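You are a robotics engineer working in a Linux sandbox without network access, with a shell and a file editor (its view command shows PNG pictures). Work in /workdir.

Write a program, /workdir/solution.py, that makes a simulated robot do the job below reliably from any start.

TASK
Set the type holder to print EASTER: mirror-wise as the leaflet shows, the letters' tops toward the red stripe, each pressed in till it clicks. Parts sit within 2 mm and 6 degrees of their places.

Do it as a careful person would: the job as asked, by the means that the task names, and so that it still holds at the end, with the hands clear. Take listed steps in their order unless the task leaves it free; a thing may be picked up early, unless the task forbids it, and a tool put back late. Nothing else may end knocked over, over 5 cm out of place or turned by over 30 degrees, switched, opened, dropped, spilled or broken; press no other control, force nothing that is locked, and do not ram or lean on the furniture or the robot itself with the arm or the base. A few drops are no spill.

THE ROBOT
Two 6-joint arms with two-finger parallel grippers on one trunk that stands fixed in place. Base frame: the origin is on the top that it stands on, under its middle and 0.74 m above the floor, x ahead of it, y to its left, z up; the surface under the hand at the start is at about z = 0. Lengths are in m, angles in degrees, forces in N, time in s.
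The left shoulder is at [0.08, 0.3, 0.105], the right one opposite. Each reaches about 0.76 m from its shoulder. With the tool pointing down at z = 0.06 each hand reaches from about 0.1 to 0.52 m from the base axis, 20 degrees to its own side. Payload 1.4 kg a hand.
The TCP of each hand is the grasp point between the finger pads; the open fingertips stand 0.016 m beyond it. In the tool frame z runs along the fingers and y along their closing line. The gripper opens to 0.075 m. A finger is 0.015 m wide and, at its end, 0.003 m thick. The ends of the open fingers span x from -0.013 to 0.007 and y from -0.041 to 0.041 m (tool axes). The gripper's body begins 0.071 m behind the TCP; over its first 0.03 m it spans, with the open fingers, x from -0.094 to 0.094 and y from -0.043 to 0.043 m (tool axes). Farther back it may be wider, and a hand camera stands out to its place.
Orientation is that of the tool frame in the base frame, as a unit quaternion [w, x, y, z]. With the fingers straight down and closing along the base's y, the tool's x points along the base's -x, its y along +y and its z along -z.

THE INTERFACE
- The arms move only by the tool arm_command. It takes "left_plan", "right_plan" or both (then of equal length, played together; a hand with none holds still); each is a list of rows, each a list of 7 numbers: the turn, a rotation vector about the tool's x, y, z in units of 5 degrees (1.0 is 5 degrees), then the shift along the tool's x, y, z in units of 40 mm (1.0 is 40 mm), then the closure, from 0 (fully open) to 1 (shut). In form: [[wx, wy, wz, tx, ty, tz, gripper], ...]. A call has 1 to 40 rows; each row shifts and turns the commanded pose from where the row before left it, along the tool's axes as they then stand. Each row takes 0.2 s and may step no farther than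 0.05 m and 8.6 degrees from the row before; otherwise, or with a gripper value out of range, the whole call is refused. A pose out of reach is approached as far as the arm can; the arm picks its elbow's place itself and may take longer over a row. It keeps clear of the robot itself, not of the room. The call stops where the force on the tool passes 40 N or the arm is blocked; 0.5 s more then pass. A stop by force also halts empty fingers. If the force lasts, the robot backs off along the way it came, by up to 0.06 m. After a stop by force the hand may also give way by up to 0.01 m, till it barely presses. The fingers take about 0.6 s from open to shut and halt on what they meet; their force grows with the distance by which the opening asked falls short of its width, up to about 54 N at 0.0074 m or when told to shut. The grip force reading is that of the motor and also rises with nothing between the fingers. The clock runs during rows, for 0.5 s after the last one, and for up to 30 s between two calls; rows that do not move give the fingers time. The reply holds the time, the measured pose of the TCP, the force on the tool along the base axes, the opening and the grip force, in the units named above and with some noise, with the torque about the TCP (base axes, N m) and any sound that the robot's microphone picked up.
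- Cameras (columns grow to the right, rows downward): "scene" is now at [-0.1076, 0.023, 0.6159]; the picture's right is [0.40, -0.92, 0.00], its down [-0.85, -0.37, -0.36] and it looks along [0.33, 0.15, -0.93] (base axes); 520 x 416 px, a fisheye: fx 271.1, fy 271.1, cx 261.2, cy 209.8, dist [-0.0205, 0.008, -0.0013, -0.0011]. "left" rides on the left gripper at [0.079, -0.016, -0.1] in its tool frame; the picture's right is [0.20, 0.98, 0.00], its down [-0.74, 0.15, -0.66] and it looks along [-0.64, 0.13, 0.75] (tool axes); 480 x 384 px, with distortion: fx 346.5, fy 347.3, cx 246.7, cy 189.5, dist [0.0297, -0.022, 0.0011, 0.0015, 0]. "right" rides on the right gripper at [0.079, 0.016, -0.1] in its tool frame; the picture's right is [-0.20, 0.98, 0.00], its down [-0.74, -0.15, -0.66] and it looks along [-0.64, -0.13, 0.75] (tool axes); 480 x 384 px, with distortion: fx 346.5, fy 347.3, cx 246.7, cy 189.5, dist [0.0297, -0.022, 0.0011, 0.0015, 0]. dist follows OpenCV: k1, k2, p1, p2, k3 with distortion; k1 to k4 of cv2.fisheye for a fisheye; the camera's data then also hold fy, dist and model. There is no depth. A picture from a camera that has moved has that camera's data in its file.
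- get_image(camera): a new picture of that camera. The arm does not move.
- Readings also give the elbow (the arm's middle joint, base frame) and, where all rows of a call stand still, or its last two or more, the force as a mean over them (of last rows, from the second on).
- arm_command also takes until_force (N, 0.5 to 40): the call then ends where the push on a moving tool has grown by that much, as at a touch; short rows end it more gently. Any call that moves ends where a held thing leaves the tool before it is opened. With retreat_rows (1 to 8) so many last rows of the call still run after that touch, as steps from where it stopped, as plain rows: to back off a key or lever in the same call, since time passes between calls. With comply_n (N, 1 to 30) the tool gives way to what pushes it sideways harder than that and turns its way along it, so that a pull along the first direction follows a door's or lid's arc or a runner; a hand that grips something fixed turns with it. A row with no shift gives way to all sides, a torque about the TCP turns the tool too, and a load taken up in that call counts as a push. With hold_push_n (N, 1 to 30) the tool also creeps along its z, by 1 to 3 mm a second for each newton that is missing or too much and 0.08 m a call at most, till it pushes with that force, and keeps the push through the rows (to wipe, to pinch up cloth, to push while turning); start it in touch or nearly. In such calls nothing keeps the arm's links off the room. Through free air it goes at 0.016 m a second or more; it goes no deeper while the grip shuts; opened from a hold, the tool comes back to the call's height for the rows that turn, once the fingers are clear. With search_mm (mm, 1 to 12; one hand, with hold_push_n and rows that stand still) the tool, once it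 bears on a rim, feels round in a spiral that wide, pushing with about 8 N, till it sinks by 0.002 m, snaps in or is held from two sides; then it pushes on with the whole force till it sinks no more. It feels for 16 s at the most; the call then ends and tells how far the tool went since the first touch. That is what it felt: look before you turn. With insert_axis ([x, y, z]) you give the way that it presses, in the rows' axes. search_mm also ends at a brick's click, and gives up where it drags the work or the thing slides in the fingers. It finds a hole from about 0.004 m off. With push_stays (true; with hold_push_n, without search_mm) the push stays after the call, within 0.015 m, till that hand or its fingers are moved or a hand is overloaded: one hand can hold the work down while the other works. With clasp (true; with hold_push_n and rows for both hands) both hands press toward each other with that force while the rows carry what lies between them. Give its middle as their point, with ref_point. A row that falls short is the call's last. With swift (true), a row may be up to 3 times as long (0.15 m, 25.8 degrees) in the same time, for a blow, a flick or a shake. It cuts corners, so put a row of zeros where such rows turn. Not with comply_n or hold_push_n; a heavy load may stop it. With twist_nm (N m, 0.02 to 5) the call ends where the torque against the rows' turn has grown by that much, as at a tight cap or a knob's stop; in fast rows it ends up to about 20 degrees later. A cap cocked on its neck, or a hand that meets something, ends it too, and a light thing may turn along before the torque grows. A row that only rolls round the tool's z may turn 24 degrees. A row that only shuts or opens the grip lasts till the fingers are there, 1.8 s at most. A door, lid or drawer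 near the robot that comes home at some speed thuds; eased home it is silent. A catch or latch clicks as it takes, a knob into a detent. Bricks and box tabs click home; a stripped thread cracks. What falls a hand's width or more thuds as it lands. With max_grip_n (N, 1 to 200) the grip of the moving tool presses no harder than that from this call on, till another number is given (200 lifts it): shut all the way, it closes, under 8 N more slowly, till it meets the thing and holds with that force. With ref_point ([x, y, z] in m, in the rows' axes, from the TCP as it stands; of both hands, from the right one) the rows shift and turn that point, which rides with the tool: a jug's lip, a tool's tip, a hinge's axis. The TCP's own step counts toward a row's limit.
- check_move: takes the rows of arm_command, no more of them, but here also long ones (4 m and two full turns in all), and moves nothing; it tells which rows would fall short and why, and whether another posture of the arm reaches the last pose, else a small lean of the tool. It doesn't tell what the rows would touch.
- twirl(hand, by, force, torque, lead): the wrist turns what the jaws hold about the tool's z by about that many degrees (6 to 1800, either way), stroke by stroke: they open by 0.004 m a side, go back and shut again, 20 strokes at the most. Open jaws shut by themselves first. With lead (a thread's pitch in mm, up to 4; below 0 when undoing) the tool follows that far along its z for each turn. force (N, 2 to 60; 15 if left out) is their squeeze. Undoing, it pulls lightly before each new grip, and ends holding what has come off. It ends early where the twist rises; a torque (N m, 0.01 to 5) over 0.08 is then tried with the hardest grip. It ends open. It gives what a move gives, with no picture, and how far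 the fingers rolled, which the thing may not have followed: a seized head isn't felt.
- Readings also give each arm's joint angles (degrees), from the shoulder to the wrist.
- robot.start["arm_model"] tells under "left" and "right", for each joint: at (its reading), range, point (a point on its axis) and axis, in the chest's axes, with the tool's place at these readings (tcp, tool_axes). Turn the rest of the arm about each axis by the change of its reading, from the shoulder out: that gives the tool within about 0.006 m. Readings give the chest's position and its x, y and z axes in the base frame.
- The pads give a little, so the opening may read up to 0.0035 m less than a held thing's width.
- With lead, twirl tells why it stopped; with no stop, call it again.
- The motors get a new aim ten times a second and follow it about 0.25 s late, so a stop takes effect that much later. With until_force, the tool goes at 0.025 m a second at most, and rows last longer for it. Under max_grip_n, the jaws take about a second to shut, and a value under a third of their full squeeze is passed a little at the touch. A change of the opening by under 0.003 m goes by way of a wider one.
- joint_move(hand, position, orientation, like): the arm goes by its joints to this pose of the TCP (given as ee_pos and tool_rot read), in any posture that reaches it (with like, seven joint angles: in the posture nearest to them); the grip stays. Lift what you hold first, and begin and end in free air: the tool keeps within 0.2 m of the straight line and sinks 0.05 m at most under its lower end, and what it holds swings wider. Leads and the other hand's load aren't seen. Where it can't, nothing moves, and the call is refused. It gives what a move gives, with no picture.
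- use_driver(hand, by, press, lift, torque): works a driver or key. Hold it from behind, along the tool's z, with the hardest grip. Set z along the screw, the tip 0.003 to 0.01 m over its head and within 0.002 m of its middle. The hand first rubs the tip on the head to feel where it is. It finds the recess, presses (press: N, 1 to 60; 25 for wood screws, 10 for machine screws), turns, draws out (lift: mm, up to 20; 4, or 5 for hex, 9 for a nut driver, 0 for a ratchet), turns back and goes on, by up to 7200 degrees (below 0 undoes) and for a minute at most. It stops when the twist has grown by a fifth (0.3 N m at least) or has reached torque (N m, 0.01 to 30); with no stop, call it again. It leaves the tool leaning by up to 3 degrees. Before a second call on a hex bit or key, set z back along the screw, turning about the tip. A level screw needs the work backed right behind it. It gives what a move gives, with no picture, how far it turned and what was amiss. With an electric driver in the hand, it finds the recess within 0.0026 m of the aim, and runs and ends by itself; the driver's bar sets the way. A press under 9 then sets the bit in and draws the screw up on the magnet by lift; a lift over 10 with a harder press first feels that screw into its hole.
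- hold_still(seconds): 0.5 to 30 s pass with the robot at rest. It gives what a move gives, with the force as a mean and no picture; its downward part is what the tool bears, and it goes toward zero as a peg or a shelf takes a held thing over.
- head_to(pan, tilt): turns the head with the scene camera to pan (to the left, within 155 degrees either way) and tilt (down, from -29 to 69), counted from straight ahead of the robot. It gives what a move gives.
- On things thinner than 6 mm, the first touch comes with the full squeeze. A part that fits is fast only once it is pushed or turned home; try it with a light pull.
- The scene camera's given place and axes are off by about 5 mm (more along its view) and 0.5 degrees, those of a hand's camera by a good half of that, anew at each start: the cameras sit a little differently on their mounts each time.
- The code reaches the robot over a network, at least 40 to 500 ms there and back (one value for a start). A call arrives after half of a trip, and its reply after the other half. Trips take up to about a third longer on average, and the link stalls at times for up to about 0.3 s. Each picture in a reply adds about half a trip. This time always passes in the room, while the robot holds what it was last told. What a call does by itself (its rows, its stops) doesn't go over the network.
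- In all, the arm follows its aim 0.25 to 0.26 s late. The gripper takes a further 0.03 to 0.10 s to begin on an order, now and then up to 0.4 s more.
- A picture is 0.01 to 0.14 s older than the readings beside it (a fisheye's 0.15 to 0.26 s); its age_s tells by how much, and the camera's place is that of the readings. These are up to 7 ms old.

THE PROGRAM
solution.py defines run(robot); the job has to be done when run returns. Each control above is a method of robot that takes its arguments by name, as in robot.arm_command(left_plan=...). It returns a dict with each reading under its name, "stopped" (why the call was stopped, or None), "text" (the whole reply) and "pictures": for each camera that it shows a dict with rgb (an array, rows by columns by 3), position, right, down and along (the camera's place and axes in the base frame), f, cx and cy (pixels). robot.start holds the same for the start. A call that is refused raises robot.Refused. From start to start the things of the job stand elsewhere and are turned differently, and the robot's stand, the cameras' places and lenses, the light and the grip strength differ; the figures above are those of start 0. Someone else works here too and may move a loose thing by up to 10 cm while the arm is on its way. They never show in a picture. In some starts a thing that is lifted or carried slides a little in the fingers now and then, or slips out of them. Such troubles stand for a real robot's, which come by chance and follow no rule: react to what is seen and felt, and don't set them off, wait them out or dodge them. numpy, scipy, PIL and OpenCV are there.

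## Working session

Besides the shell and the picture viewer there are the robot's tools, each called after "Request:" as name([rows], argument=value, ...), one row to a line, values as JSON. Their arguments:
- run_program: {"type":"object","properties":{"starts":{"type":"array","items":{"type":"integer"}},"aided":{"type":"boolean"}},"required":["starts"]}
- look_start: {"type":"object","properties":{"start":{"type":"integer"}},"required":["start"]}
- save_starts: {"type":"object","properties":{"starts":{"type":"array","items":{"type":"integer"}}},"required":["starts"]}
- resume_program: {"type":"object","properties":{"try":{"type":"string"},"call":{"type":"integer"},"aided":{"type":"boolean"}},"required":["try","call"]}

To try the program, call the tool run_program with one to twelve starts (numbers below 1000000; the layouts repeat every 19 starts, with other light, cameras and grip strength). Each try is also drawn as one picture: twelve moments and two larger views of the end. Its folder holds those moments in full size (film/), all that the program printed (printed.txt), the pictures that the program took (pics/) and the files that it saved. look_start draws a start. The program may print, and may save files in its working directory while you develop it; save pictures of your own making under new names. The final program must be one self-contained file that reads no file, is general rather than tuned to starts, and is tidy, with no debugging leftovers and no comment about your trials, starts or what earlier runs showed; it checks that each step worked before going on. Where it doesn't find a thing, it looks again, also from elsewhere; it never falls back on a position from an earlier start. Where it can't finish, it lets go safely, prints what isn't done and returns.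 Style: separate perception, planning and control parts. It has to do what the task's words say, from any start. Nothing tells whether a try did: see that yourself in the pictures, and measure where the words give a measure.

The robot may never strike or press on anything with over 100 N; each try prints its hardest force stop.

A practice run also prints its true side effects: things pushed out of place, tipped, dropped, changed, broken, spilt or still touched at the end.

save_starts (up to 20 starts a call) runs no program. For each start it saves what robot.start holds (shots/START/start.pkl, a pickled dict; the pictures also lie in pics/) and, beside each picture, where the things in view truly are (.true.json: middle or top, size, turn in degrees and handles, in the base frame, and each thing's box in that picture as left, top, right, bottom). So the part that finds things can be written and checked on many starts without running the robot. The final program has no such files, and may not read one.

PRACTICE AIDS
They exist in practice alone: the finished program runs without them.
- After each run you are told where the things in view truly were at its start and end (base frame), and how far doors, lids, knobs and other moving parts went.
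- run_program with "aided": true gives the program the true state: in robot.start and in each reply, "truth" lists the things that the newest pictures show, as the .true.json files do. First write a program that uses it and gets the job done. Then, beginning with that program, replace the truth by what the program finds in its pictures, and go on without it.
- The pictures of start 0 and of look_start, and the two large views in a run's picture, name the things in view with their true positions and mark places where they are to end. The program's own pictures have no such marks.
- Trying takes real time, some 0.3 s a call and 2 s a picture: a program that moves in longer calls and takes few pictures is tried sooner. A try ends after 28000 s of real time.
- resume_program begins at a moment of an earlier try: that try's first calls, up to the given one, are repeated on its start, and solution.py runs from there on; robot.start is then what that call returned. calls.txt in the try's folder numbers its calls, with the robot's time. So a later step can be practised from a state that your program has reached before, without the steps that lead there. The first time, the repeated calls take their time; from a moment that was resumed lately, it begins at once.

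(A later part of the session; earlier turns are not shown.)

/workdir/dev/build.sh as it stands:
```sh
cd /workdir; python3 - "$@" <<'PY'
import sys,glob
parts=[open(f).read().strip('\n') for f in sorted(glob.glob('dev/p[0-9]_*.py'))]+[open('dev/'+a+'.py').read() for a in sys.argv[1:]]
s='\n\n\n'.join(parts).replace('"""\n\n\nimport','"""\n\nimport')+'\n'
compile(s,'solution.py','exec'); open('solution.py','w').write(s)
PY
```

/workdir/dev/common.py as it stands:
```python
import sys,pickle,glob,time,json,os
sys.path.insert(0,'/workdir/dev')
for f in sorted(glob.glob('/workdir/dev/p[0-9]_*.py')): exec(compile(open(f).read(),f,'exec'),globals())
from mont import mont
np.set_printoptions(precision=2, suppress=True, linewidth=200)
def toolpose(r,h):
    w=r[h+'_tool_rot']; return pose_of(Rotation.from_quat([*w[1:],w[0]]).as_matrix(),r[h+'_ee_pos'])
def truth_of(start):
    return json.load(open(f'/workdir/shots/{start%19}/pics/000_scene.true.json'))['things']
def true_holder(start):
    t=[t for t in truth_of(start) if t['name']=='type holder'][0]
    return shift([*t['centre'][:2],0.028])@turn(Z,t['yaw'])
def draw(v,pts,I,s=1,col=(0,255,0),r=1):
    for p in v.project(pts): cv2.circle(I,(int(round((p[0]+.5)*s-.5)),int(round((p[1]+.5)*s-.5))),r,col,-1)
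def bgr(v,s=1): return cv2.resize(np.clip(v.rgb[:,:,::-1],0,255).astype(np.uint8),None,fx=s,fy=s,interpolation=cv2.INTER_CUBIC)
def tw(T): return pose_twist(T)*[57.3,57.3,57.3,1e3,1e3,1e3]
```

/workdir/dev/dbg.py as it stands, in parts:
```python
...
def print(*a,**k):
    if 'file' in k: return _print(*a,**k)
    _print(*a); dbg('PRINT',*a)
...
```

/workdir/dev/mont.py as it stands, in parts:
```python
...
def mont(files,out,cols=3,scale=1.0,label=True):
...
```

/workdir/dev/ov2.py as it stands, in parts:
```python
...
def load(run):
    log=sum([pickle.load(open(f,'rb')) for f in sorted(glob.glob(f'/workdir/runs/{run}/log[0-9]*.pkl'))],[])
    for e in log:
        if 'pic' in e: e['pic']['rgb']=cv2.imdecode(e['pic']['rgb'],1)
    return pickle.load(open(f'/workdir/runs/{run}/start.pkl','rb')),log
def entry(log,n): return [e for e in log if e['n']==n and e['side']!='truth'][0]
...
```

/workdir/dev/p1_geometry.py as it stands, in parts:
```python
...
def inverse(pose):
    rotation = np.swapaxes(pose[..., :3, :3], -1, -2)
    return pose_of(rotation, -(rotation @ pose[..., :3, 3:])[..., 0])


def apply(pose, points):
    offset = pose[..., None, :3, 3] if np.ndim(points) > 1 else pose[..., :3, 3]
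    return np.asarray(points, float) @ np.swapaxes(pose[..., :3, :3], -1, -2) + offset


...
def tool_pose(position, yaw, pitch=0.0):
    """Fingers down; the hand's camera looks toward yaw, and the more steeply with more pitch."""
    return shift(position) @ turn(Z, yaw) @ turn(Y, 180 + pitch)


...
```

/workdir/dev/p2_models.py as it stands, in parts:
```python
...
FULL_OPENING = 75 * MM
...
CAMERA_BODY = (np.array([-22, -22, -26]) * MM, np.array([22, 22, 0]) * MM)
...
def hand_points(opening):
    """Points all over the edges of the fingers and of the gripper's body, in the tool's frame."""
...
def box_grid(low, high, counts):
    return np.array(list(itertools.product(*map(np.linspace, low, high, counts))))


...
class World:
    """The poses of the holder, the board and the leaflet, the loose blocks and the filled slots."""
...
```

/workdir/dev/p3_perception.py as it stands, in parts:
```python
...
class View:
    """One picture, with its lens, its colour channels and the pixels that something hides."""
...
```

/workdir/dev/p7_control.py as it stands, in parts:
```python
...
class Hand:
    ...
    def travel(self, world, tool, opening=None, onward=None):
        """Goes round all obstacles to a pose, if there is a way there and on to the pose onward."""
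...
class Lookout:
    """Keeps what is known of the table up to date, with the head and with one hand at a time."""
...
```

View /workdir/view/m.png

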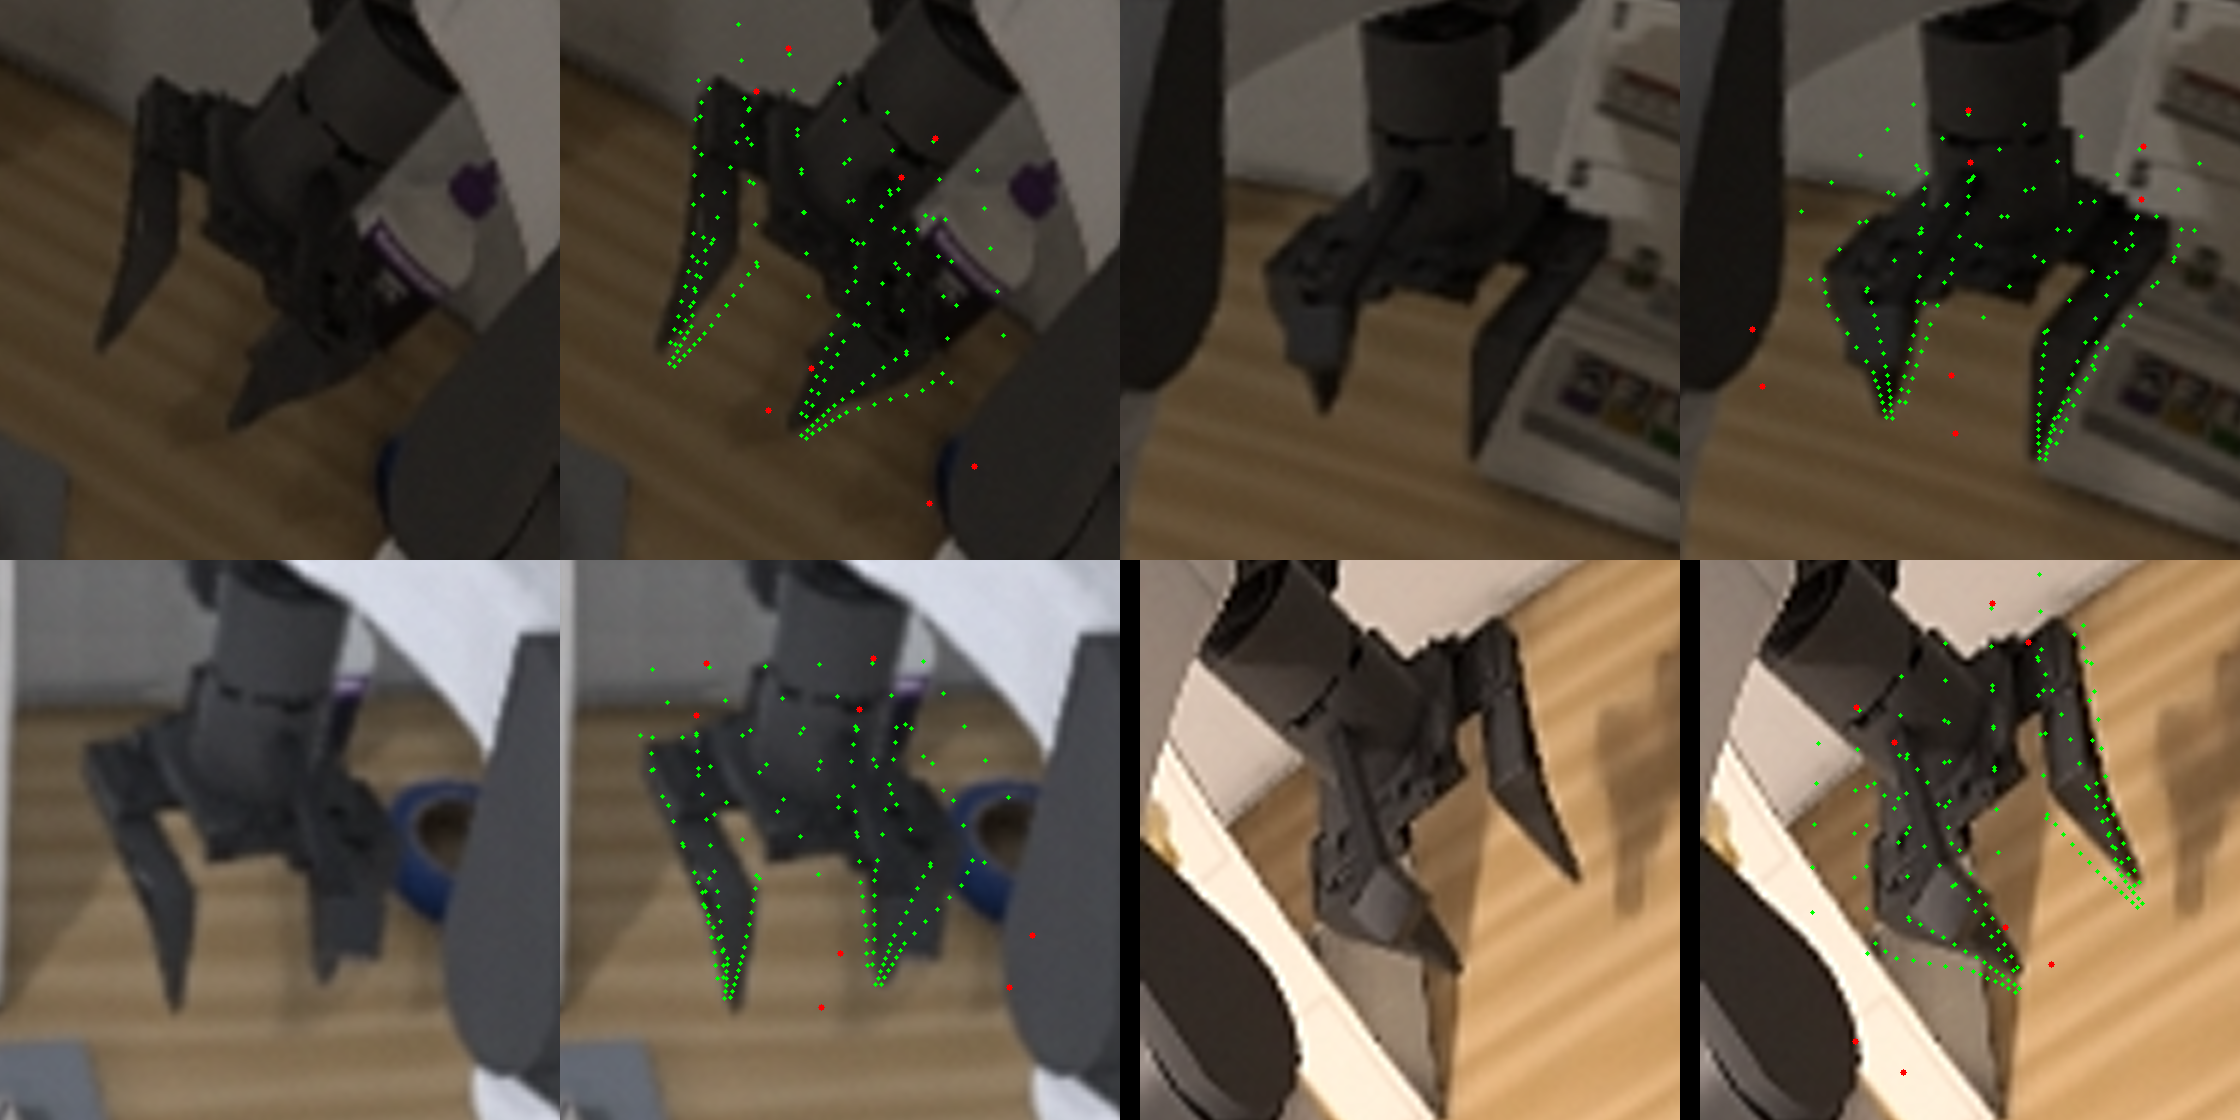

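```bash
cd /workdir; cat > dev/e9.py <<'E'
def run(robot):
    import pickle
    lk=Lookout(robot); r,l=lk.hands['right'],lk.hands['left']; out=[]
    w=World()
    print(l.travel(w,tool_pose([0.28,0.16,0.15],-90,-45),FULL_OPENING))
    for yaw,op in ((0,0.042),(0,0.075),(45,0.042),(90,0.042),(90,0.075),(-90,0.042),(-45,0.042)):
        print(r.travel(w,tool_pose([0.28,-0.07,0.08],yaw,0),op))
        p=robot.get_image(camera='left')['pictures']['left']
        out.append(dict(pic=p,tool=r.reading,opening=r.opening,joints=r.joints))
    pickle.dump((robot.start,out),open('side.pkl','wb'))
E
sh dev/build.sh e9
```

```text
(no output)
```

Request:
run_program(starts=[4])

```text
start 4: the program ran to its end; ended at 30 s after 21 calls; force stops 0; side effects: none; picture: runs/017_start4/film.png
truly, at the start (base frame, m): letter e block middle [0.38, -0.159, 0.02], turned -91.0 degrees; letter a block middle [0.251, -0.229, 0.02], turned 50.0 degrees; letter s block middle [0.387, 0.224, 0.014], turned -75.0 degrees; letter t block middle [0.453, -0.145, 0.02], turned -9.0 degrees; letter e block middle [0.384, -0.078, 0.02], turned 110.0 degrees; letter r block middle [0.35, 0.138, 0.02], turned -115.0 degrees; letter y block middle [0.39, -0.285, 0.02], turned -90.0 degrees; letter p block middle [0.295, -0.22, 0.02], turned -90.0 degrees; letter stamp leaflet middle [0.595, -0.143, 0.133], turned -89.0 degrees; project board middle [0.34, -0.07, 0.003], turned -90.0 degrees; type holder middle [0.315, -0.07, 0.017], turned -90.0 degrees; egg-shaped soap middle [0.27, 0.59, 0.009], turned -170.0 degrees; glue bottle middle [0.68, -0.55, 0.088], turned -110.0 degrees; masking tape middle [0.57, -0.63, 0.013], turned 110.0 degrees
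truly, at the end (base frame, m): letter e block middle [0.38, -0.159, 0.02], turned -91.0 degrees; letter a block middle [0.251, -0.229, 0.02], turned 50.0 degrees; letter t block middle [0.453, -0.145, 0.02], turned -9.0 degrees; letter e block middle [0.384, -0.078, 0.02], turned 110.0 degrees; letter r block middle [0.35, 0.138, 0.02], turned -115.0 degrees; type holder middle [0.315, -0.07, 0.017], turned -90.0 degrees; project board middle [0.34, -0.07, 0.003], turned -90.0 degrees; letter p block middle [0.295, -0.22, 0.02], turned -90.0 degrees; letter y block middle [0.39, -0.285, 0.02], turned -90.0 degrees; letter stamp leaflet middle [0.595, -0.143, 0.133], turned -89.0 degrees; egg-shaped soap middle [0.27, 0.59, 0.009], turned -170.0 degrees
True
True
True
True
True
True
False
True
```

```bash
cd /workdir; sh dev/build.sh; cd dev; cat > t24.py <<'E'
from ov2 import *
import t14
st,out=pickle.load(open('/workdir/runs/017_start4/side.pkl','rb'))
ims=[]
for i in (0,2,3,4):
    e=out[i]; v=View(e['pic']); s=2
    v.rgb=255*(v.rgb/255)**0.6
    I=bgr(v,s); T=inverse(v.read_pose)@e['tool']
    draw(v,apply(T,hand_points(round(e['opening'],3))),I,s,(0,255,0),2)
    mount=inverse(toolpose(st,'right'))@View(st['pictures']['right']).read_pose
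    draw(v,apply(T@mount,box_grid(*CAMERA_BODY,(3,3,2))),I,s,(0,0,255),2)
    ims.append(I)
mont(ims,'/workdir/view/m.png',2)
E
python3 t24.py
```

```text
(no output)
```

View /workdir/view/m.png

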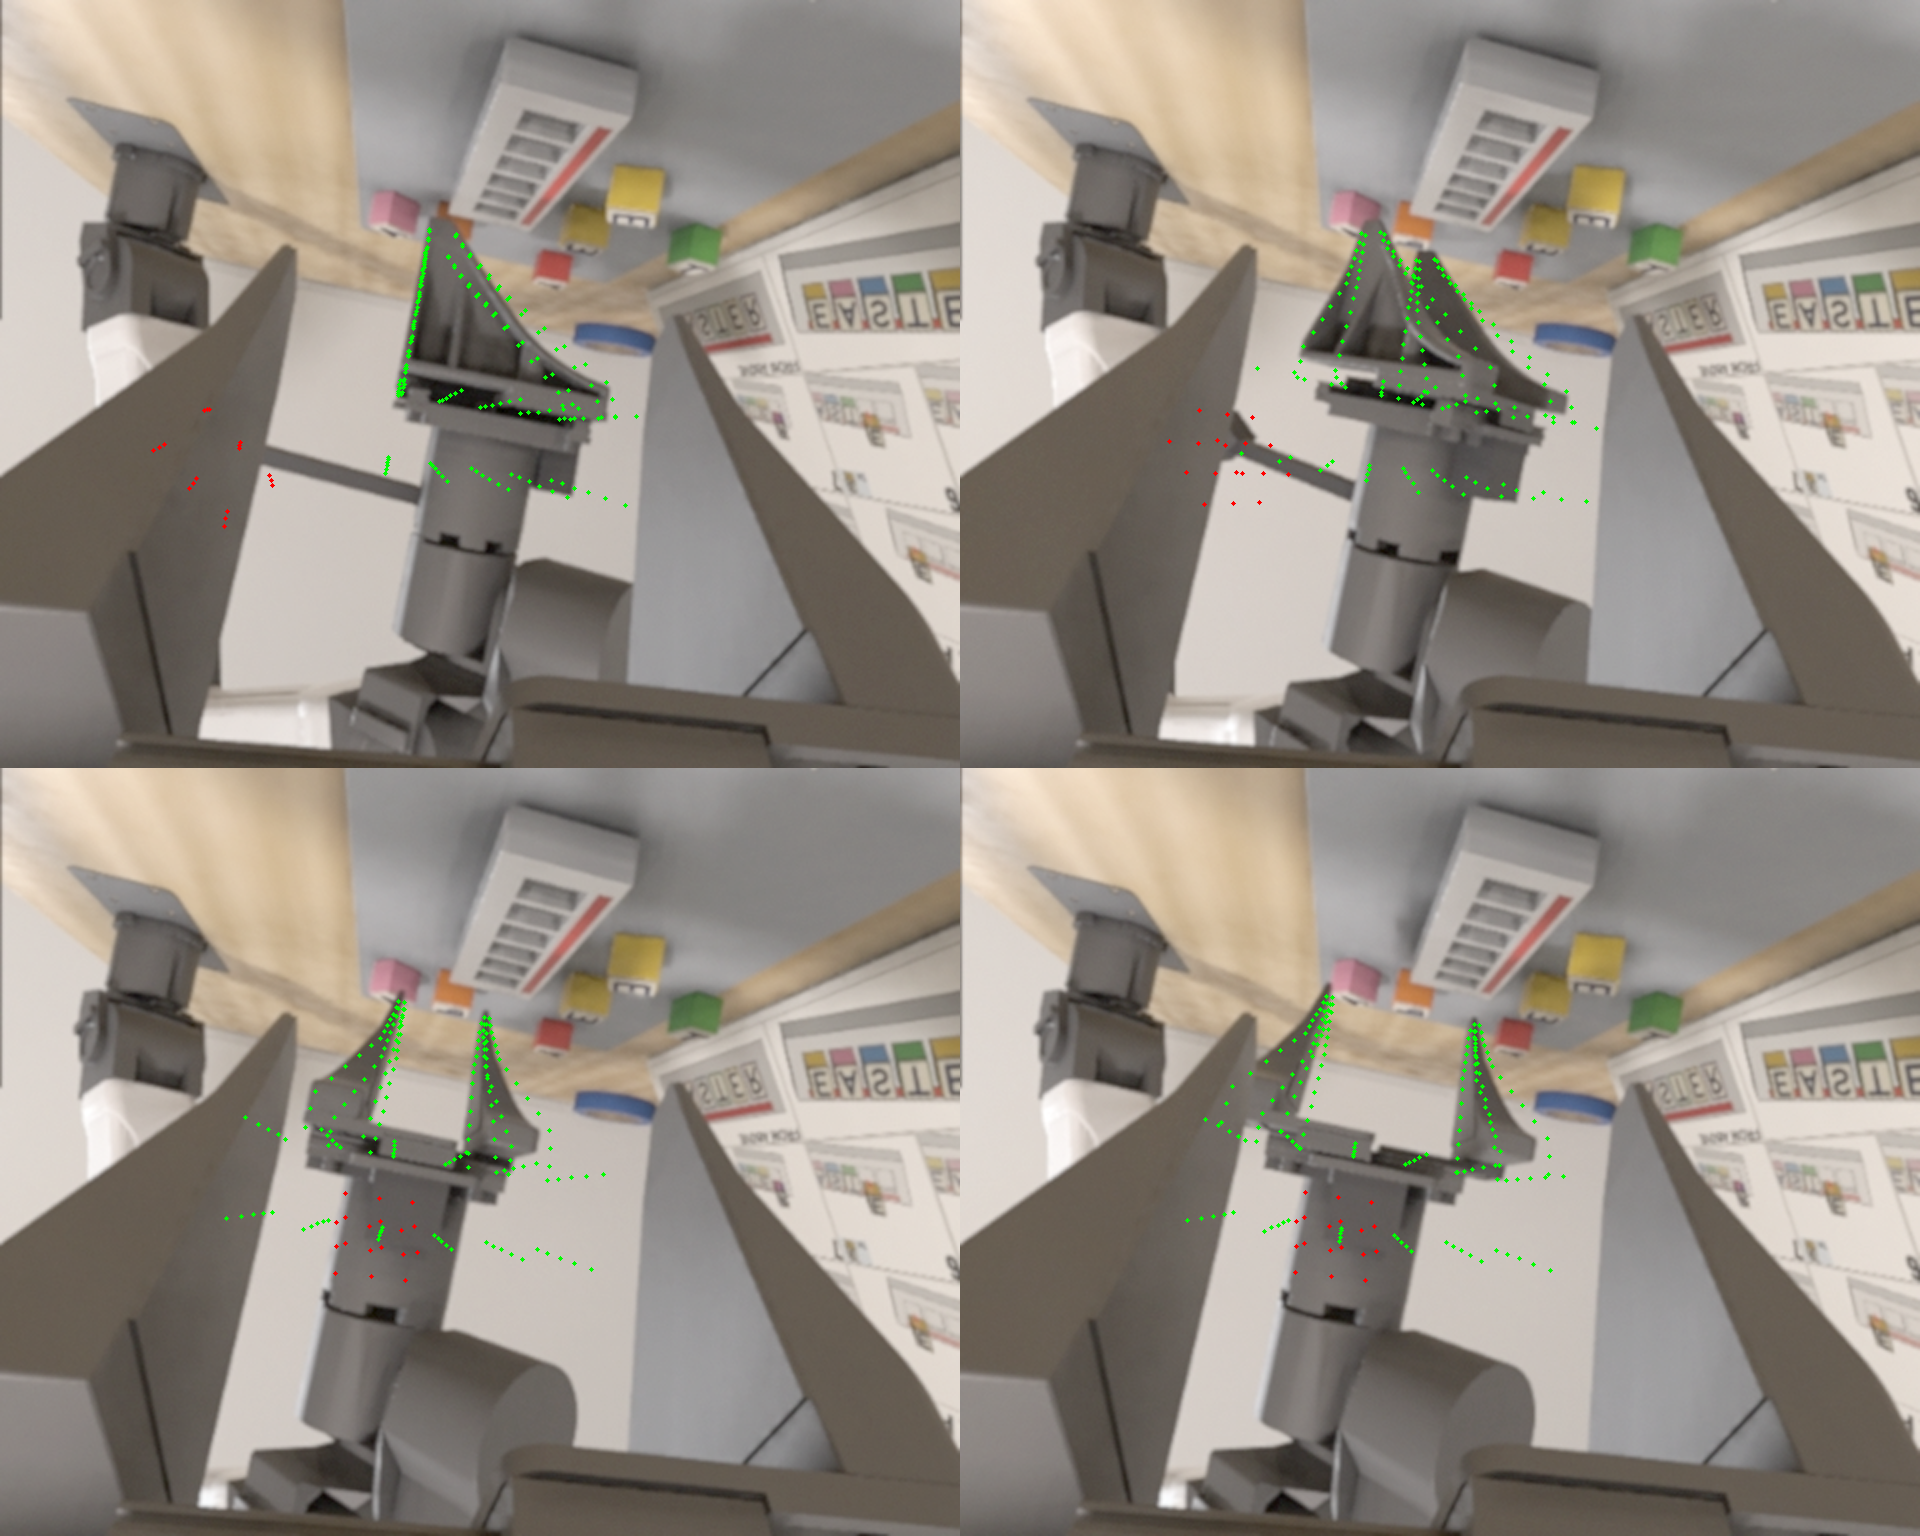

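```bash
cd /workdir; f(){ echo "== $1"; sed -n "$2p" runs/016_start$1/dbg.txt | cut -c1-190; }; f 86 1,40; f 39 42,110; f 53 24,60
```

```text
== 86
    #2 4s r 15  (216,-454,119 y-45 p0) F [0.3, -0.6, 0.0] gap 74.9 
   travel right (216,-456,120 y-45 p0) True [ 0.1  0.3 -0.4  0.6  1.3  0.6]
    #4 8s l 16  (217,455,122 y45 p0) F [0.6, 0.8, 0.3] gap 75.0 
   travel left (216,456,120 y45 p0) True [-0.2  0.2 -0.2 -0.3 -0.9 -1.5]
   #7 holder 0.80 482 True
  survey [ -90.4  317.  -173.3] True True E(227,115) R(269,496) Y(393,-394) S(387,-63) R(344,71) E(352,18) P(295,-327) A(247,-84) T(137,-313) E(269,571)
  CALIBRATE 
    #10 20s r 17  (325,-182,87 y-15 p-15) F [0.1, 0.4, 0.4] gap 74.9 
   travel right (323,-181,85 y-15 p-15) True [-0.  -0.4  0.3 -2.2 -0.2 -1.4]
   #11 holder 0.98 496 True
   learn 0.61
    #13 27s r 26  (318,-195,83 y120 p-15) F [-0.4, 0.2, -0.7] gap 74.9 
   travel right (318,-193,85 y120 p-15) True [0.1 0.  0.  1.9 0.4 1.2]
   #14 holder 0.75 321 True
   learn 1.25
    #16 36s r 35  (314,-153,85 y-75 p-15) F [1.2, -0.3, -0.7] gap 74.9 
   travel right (313,-153,85 y-75 p-15) True [ 0.1  0.   0.1 -0.6 -0.1 -0.2]
   #17 holder 0.86 411 True
   learn 2.57
PRINT Setback with the E: the right hand does not see the holder where it was
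    #19 42s r 18  (216,-456,120 y-45 p0) F [0.3, -0.5, 1.3] gap 74.9 
   travel right (216,-456,120 y-45 p0) True [ 0.1 -0.1 -0.1 -0.5 -0.7 -0.4]
   #20 holder 0.79 479 True
  survey [ -90.5  316.8 -173.2] True True E(227,115) R(269,496) Y(393,-394) S(387,-63) E(352,18) R(344,71) P(295,-327) A(247,-84) T(137,-313) E(269,571)
  CALIBRATE 
    #23 49s r 17  (323,-181,84 y-15 p-15) F [-0.8, 0.2, 0.3] gap 74.9 
   travel right (323,-181,85 y-15 p-15) True [-0.1  0.3  0.1 -0.   0.5  0.6]
   #24 holder 1.00 511 True
   learn 0.60
    #26 57s r 26  (318,-193,85 y120 p-15) F [0.6, -0.8, 0.1] gap 74.9 
   travel right (318,-193,85 y120 p-15) True [ 0.1  0.1 -0.1 -0.1 -0.3 -0.2]
   #27 holder 0.75 314 True
   learn 1.23
    #29 66s r 35  (313,-153,86 y-75 p-15) F [0.8, -0.4, -0.4] gap 74.9 
   travel right (313,-153,85 y-75 p-15) True [-0.   0.2 -0.  -0.8 -0.9 -0.5]
   #30 holder 0.87 419 True
   learn 2.68
PRINT Setback with the E: the right hand does not see the holder where it was
    #32 71s r 18  (218,-456,121 y-45 p0) F [0.5, 0.0, -0.4] gap 74.9 
   travel right (216,-456,120 y-45 p0) True [ 0.3 -0.4  0.  -1.8  1.4 -0.7]
== 39
   #34 holder 0.97 318 True
   learn 0.60
    #36 85s l 16  (347,-27,85 y-165 p15) F [1.0, -0.2, -0.1] gap 75.0 
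   travel left (345,-27,85 y-165 p15) True [-0.1 -0.4 -0.1  1.2  0.2  0.7]
   #37 holder 0.97 373 True
   learn 0.86
    #39 94s l 39  (308,-103,87 y60 p15) F [0.7, -0.3, 0.5] gap 75.0 
   travel left (310,-104,85 y60 p15) True [ 0.2 -0.2  0.5  0.6  2.8 -2.4]
   #40 holder 0.79 453 True
   learn 0.81
    #42 104s l 40  (177,49,55 y-178 p24) F [0.3, 0.1, 0.5] gap 42.0 
    #43 105s l 2  (177,49,55 y-178 p24) F [0.6, -0.4, 0.8] gap 42.0 
   travel left (178,52,56 y-178 p25) True [-0.2 -0.5 -0.7 -1.4  2.5  0.5]
   #44 follow E ('0.88', False) [-0.1  0.9  0.5  2.5 -6.9 -5.9]
    #45 106s l 2 {'until_force': 12} (185,47,58 y-179 p24) F [0.1, -1.4, -0.6] gap 42.0 
   #46 follow E ('0.90', False) [-1.   1.5 -4.6  1.9  1.5 -1.1]
    #47 108s l 2 {'until_force': 12} (186,45,62 y-180 p23) F [0.1, -0.2, -0.1] gap 42.0 
   #48 follow E ('0.95', False) [-0.5  2.  -2.5  0.9  0.9 -0.1]
    #49 109s l 2 {'until_force': 12} (186,46,61 y-180 p20) F [-1.1, 1.3, -1.2] gap 42.0 
   #50 follow E ('0.98', False) [-0.9  2.7 -1.4 -0.2  1.1  0.7]
    #51 110s l 2 {'until_force': 12} (186,47,62 y179 p18) F [0.0, 0.4, -0.7] gap 42.0 
   #52 follow E ('0.89', False) [ 0.   2.2 -0.5 -0.   0.1  0.2]
    #53 112s l 5 {'until_force': 12} (189,46,32 y178 p15) F [-0.1, -0.2, 0.5] gap 42.0 
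   #54 follow E ('0.76', False) [ 1.  -9.   6.1 -0.6 -0.9 -0.6]
PRINT Setback with the E: the E is not where it was
    #56 121s l 40  (214,456,116 y45 p0) F [-0.1, -0.2, -0.8] gap 74.9 
   travel left (216,455,120 y45 p0) True [-0.5  0.2  0.3  1.1  1.2  4.1]
   #57 holder 0.75 455 True
  survey [-90.5 317.9 -73.5] True True E(204,51) E(341,233) A(387,-63) Y(391,-291) R(419,-114) S(377,-15) P(294,-224) T(264,-66) S(540,-602) R(683,-567)
  FIND E 
    #60 130s l 30  (213,51,88 y-120 p-15) F [0.2, 0.2, -0.4] gap 74.9 
    #61 132s l 2  (210,51,86 y-120 p-15) F [-0.4, 0.3, 1.0] gap 74.9 
   travel left (208,50,85 y-120 p-15) True [-0.3  0.  -0.2  1.   1.7 -1.8]
   #62 seen E?1.73[ 128.1    1.6 -124.7  191.3   48.6   11.5]
   settled 1 0.82 False [191.4  48.6  11.6] face [-1. -0. -0.] y [ 0. -1.  0.]
    #64 142s l 26  (186,49,84 y15 p-14) F [-0.4, -0.8, 0.8] gap 74.9 
   travel left (188,51,85 y15 p-15) True [ 0.4  0.7  0.3  2.6 -1.7  0.5]
   #65 seen E+2.27[  0.8 -91.5   0.6 192.5  48.3  12.5]
  PICK E 0
    #67 153s l 34  (183,48,59 y-179 p31) F [1.0, -0.8, -0.4] gap 41.9 
   travel left (183,48,58 y-179 p31) True [ 0.2  0.  -0.1  0.3 -0.4 -1.3]
   #68 follow E ('0.98', False) [-0.6  0.8  1.4  3.1 -2.3  0.4]
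    #69 155s l 5 {'until_force': 12} (184,46,30 y-180 p31) F [0.4, -1.6, -1.3] gap 41.9 
   #70 follow E ('0.89', False) [ 1.3 -6.4  2.5 -1.9 -0.2 -0.2]
    #71 156s l 2 {'until_force': 12} (184,48,26 y-179 p36) F [-0.1, -0.3, 1.2] gap 41.9 
   #72 follow E ('0.92', False) [ 0.4 -4.9  3.7 -0.4 -1.1  0.6]
    #73 158s l 2 {'until_force': 12} (181,48,25 y-179 p40) F [0.8, 1.3, -0.2] gap 41.9 stopped in row 2 (left hand): the force on the tool changed by as much as was asked (forearm on the rob
PRINT Setback with the E: the fingers met something on their way to the E
    #75 166s l 39  (215,455,117 y45 p0) F [0.3, 0.3, -0.3] gap 75.2 
   travel left (216,455,120 y45 p0) True [0.3 0.  0.3 0.5 0.4 3.5]
   #76 holder 0.75 455 True
  survey [-90.5 318.  -73.5] True True E(204,49) E(341,233) A(387,-63) Y(391,-291) R(419,-114) S(377,-15) P(294,-224) T(264,-66) R(683,-567) S(530,-617)
  FIND E 
    #79 174s l 21  (204,52,88 y15 p-15) F [0.2, 0.8, -0.9] gap 75.2 
   travel left (202,52,85 y15 p-15) True [ 0.2  0.1 -0.3 -2.  -0.1 -2.2]
   #80 seen E+2.31[ -0.4 -93.5   1.2 191.4  47.8  15.3]
  PICK E 0
    #82 187s l 35  (181,47,61 y-179 p26) F [-0.1, -0.7, -0.1] gap 42.0 
   travel left (182,49,62 y-179 p26) True [-0.   0.2 -0.2 -1.8  1.2  0.2]
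   #83 follow E ('0.99', False) [ 0.1  3.7  1.   0.8 -1.9 -0.8]
    #84 188s l 2 {'until_force': 12} (186,48,61 y-180 p23) F [-0.4, 0.6, -0.2] gap 42.0 
   #85 follow E ('0.99', False) [ 0.1  2.  -0.5 -1.6  0.6 -0.4]
    #86 190s l 5 {'until_force': 12} (188,45,34 y-179 p21) F [-0.4, 0.3, 0.8] gap 42.0 
   #87 follow E ('0.77', False) [ 2.2  3.7  4.1 -0.8 -0.5  1.2]
    #88 192s l 2 {'until_force': 12} (186,48,28 y-177 p16) F [0.0, -0.5, 0.2] gap 42.0 
   #89 follow E ('0.73', False) [-2.  -8.  -7.   1.2  1.8 -1.7]
PRINT Setback with the E: the E is not where it was
    #91 201s l 39  (214,457,118 y45 p0) F [0.0, -0.9, -0.1] gap 75.2 
   travel left (216,455,120 y45 p0) True [-0.2  0.3 -0.1 -0.2  2.6  2.1]
== 53
  FIND E 
    #22 46s r 19  (78,-143,85 y150 p-15) F [-0.1, 0.3, 0.5] gap 75.0 
   travel right (77,-144,85 y150 p-15) True [ 0.2 -0.  -0.1  0.1 -1.3 -0.2]
   #23 seen E+2.35[   1.8    1.4  -26.3   75.1 -141.6   15.1]
  PICK E 0
   check: right hand would fall short: row 12, 13, 14, 15, 16, 17, 18, 19, 20, 21, 22, 23, 24, 25, 26, 27, 28, 29, 31, 32 (row 12: the arm would meet the robot's body; short by 0.002 m and 5
   check: right hand would fall short: row 32, 33 (row 32: the arm would meet the robot's body; short by 0.011 m and 0.0 degrees; no clear posture reaches the last pose from here)
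   check: right hand would fall short: row 37, 38 (row 37: the arm would meet the robot's body; short by 0.01 m and 2.0 degrees; no clear posture reaches the last pose from here)
   check: right hand would fall short: row 31, 32 (row 31: the arm would meet the robot's body; short by 0.009 m and 2.0 degrees; no clear posture reaches the last pose from here)
   travel right (76,-143,63 y-26 p2) False
    #29 54s r 19  (76,-142,65 y64 p6) F [-0.8, 0.3, 1.0] gap 36.1 
   travel right (77,-141,63 y64 p6) True [-0.2 -0.1 -0.2  0.9  0.4 -1.5]
   #30 follow E ('1.41', np.True_) [-2.2 -1.   1.   1.7 -2.3  2.7]
    #31 57s r 5 {'until_force': 12} (77,-143,33 y64 p8) F [-0.1, 0.8, -0.1] gap 36.1 
   #32 follow E ('1.43', np.True_) [ 0.3 -1.6 -1.1 -0.3 -0.7  0.6]
    #33 58s r 2  (77,-142,33 y64 p8) F [-0.6, -0.5, 0.2] gap 20.7 
    #34 60s r 5  (77,-144,63 y65 p9) F [-0.7, 0.1, -0.1] gap 20.7 
  DELIVER 0
   #35 follow E ('1.41', np.True_) [ 1.4  0.5  0.1  0.2  0.8 -0.8]
PRINT Setback with the E: the E slipped out of the fingers
    #39 67s r 14  (267,-231,83 y1 p9) F [0.4, 0.5, -0.5] gap 0.1 stopped in row 1 (right hand): the held thing left the tool; the commanded pose is now the measured one
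PRINT Setback with the E: stopped in row 1 (right hand): the held thing left the tool; the commanded pose is now the measured one
    #41 71s r 14  (217,-456,118 y-45 p0) F [-0.5, 0.4, 0.2] gap 75.2 
   travel right (216,-455,120 y-45 p0) True [ 0.   0.3 -0.1 -1.9  0.6  2.5]
   #42 holder 0.83 500 True
  survey [ -90.3  263.2 -164.8] True True R(226,493) A(224,-393) E(387,155) R(387,-122) Y(335,-380) E(382,623) T(341,-195) E(261,-234) P(238,-315) E(430,608) S(178,-166) A(221,471)
  FIND E 
    #45 78s r 14  (273,-237,89 y0 p-15) F [-0.1, -0.2, 0.2] gap 75.2 
   travel right (274,-238,85 y0 p-15) True [-0.1 -0.2  0.4 -0.   1.5 -3.7]
   #46 seen P+2.37[  -0.3   -1.8  -88.7  243.7 -317.    19.6] T+2.41[  -0.6   -0.5  -19.6  345.  -196.    18.7]
    #48 86s r 20  (386,124,85 y90 p-30) F [0.3, -1.6, -1.5] gap 75.2 
   travel right (388,124,85 y90 p-30) True [ 0.2  0.3 -0.2  0.6  1.7 -0.2]
   #49 seen E+2.38[  0.7  -1.9 143.7 393.1 161.7  16.4]
  PICK E 0
PRINT Setback with the E: no hand can take the E
    #51 96s r 32  (218,-456,118 y-45 p0) F [0.0, 0.3, -1.0] gap 75.2 
   travel right (216,-455,120 y-45 p0) True [ 0.1  0.2 -0.4 -1.7  1.5  2.4]
```

```bash
cd /workdir; sed -n 61,125p runs/016_start53/dbg.txt | grep -v "travel\|steer\|holder" | cut -c1-170; grep -n "forearm" runs/01[456]*/dbg.txt | cut -c1-100; grep -h -o "forearm[^\"]*" runs/016_start39/*.txt | head -3; cat > dev/show.py <<'E'
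from ov2 import *
ims=[]
for a in sys.argv[1:]:
    run,n=a.split(':'); st,log=load(run); e=entry(log,int(n)); I=bgr(View(e['pic']),1.3 if e['side']!='scene' else 1.2); cv2.putText(I,a,(3,16),0,0.6,(0,0,255),2); ims.append(I[:499,:624])
mont(ims,'/workdir/view/m.png',3)
E
cd dev; python3 show.py 016_start53:46 016_start86:14 016_start39:44 016_start39:54 016_start39:70 016_start39:89
```

```text
  survey [ -90.3  263.3 -164.8] True True R(226,493) A(224,-393) E(387,155) R(387,-122) Y(335,-380) E(382,623) T(341,-195) E(261,-234) P(240,-312) S(178,-166) E(432,613) 
  FIND E 
    #55 106s r 30  (259,-220,87 y120 p-15) F [-0.6, 0.4, -0.2] gap 75.2 
   #56 seen E+2.27[   0.2    0.8  -91.   252.6 -225.2   42.2] T+2.36[  -0.4   -0.4  -18.7  343.1 -194.9   19.9] S+2.38[  -0.5    0.4   68.   181.9 -168.5   18.8]
  PICK E 0
    #58 112s r 11  (251,-226,87 y89 p-1) F [-1.3, -0.1, -0.8] gap 41.5 
   #59 follow E ('1.48', np.True_) [ 1.3 -0.2 -0.5 -0.4  0.8  0.3]
    #60 114s r 4 {'until_force': 12} (256,-224,60 y88 p-1) F [-0.2, 0.8, 0.4] gap 41.5 
   #61 follow E ('1.40', np.True_) [-0.1  0.  -0.1 -0.2 -0.6  0. ]
    #62 115s r 2 {'until_force': 12} (252,-225,58 y88 p0) F [0.9, 0.1, 0.5] gap 41.5 
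   #63 follow E ('1.38', np.True_) [ 0.4  0.  -0.4  0.1 -0.1  0.4]
    #64 117s r 2  (252,-225,58 y88 p0) F [0.4, -0.4, -0.5] gap 27.3 
    #65 119s r 5  (251,-226,89 y88 p0) F [-0.2, -0.4, 0.0] gap 27.3 
  DELIVER 0
   #66 follow E ('1.40', np.True_) [-0.7  0.4  0.3  0.9 -0.2  0.5]
    #68 123s r 7  (262,-230,81 y90 p1) F [-0.1, 1.7, -0.1] gap 27.3 
  SEAT  0 
    #69 124s r 3 {'until_force': 12} (264,-233,82 y91 p-6) F [0.3, -0.2, -0.2] gap 27.3 
   #70 follow E ('1.40', np.True_) [-0.1  0.3  0.2  0.1 -0.   0.3]
   block [-6.4  7.5  0.7 -1.6 -0.9 34.5] load [ 0.6  0.1 14. ] face 1.00
    #71 127s r 3 {'until_force': 12} (265,-234,64 y90 p-6) F [0.9, -0.1, -0.5] gap 27.3 
   block [-7.3  7.   0.   0.4  0.1 16.1] load [ 0.6  0.1 14. ] face 1.00
    #73 128s r 2 {'until_force': 12} (263,-233,62 y91 p-6) F [0.1, -0.5, 0.2] gap 27.3 
   block [-7.3  7.   0.3  0.1 -0.7 14.5] load [ 0.6  0.1 14. ] face 1.00
  SLIDE_IN [1. 1.]
    #75 131s r 10 {'hold_push_n': 1.5} (264,-233,57 y91 p-6) F [0.4, 0.0, 1.8] gap 27.3 
   block [-7.1  7.1  0.3 -0.1 -0.3  9.9] load [ 0.6  0.1 14. ] face 1.00
   corner [-2.1 -2.1  7. ]
    #77 134s r 8 {'hold_push_n': 1.5} (267,-236,53 y91 p-6) F [0.0, 1.4, 0.7] gap 27.3 
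   block [-7.8  7.5  0.6  1.4  1.4  5.8] load [ 0.6  0.1 14. ] face 1.00
   corner [-0.7 -0.5  2.7]
    #79 136s r 6 {'hold_push_n': 1.5} (267,-237,53 y91 p-7) F [0.3, 1.5, 1.8] gap 27.3 
   block [-7.9  8.2  0.4  1.5  1.4  4.9] load [ 0.6  0.1 14. ] face 1.00
   corner [-0.7 -0.7  1.7]
    #81 140s r 12 {'hold_push_n': 1.5} (263,-232,50 y90 p0) F [-0.5, -2.2, 0.8] gap 27.3  heard: snap
  PRESS_HOME
    #82 142s r 10 {'hold_push_n': 10} (263,-232,49 y90 p1) F [1.5, -0.6, 11.3] gap 27.3 
    #83 145s r 10 {'hold_push_n': 1.5} (263,-232,50 y90 p1) F [0.7, -2.4, 2.0] gap 26.8 
    #84 146s r 2  (263,-231,49 y90 p1) F [0.2, -0.4, 0.2] gap 40.8 
    #85 148s r 5  (262,-232,78 y90 p1) F [0.3, 0.1, 0.3] gap 40.8 
    #87 154s r 26  (216,-454,122 y-45 p0) F [-0.5, 0.8, 0.1] gap 74.6 
  survey [ -90.4  263.3 -164.9] True True R(226,493) A(224,-393) E(387,155) R(387,-122) Y(335,-380) T(341,-195) E(382,623) P(240,-312) S(178,-166) E(432,613) A(219,471)
  FIND A 
    #91 159s r 11  (222,-395,85 y-15 p-15) F [0.4, 0.7, 0.1] gap 74.6 
   #92 seen Y+2.35[  -2.8   -1.7  -91.3  338.9 -382.4   18.6] A+2.41[  -1.4    0.5  -61.1  225.3 -396.8   20.3]
  PICK A 1
    #94 166s r 13  (226,-394,68 y-61 p-8) F [0.3, 0.0, -0.4] gap 41.8 
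   #95 follow A ('1.48', np.True_) [ 0.5 -0.4 -0.  -0.  -1.   1. ]
    #96 169s r 5 {'until_force': 12} (223,-395,37 y-61 p-8) F [0.8, 0.4, -0.1] gap 41.8 
runs/014_start20/dbg.txt:62:    #51 111s l 2 {'until_force': 12} (191,54,31 y-178 p41) F [0.2, 0.2, 
runs/014_start20/dbg.txt:64:    #53 112s l 2 {'until_force': 12} (191,54,31 y-178 p41) F [0.4, -0.1,
runs/014_start20/dbg.txt:69:    #58 116s l 2  (192,53,31 y-178 p41) F [1.4, -0.5, 1.9] gap 26.8  the
runs/014_start20/dbg.txt:70:    #59 118s l 5  (189,56,57 y-179 p41) F [0.1, 0.2, -0.5] gap 26.8  the
runs/016_start39/dbg.txt:88:    #73 158s l 2 {'until_force': 12} (181,48,25 y-179 p40) F [0.8, 1.3, 
forearm on the robot's bo the left forearm leant on something, up to 11 N
```

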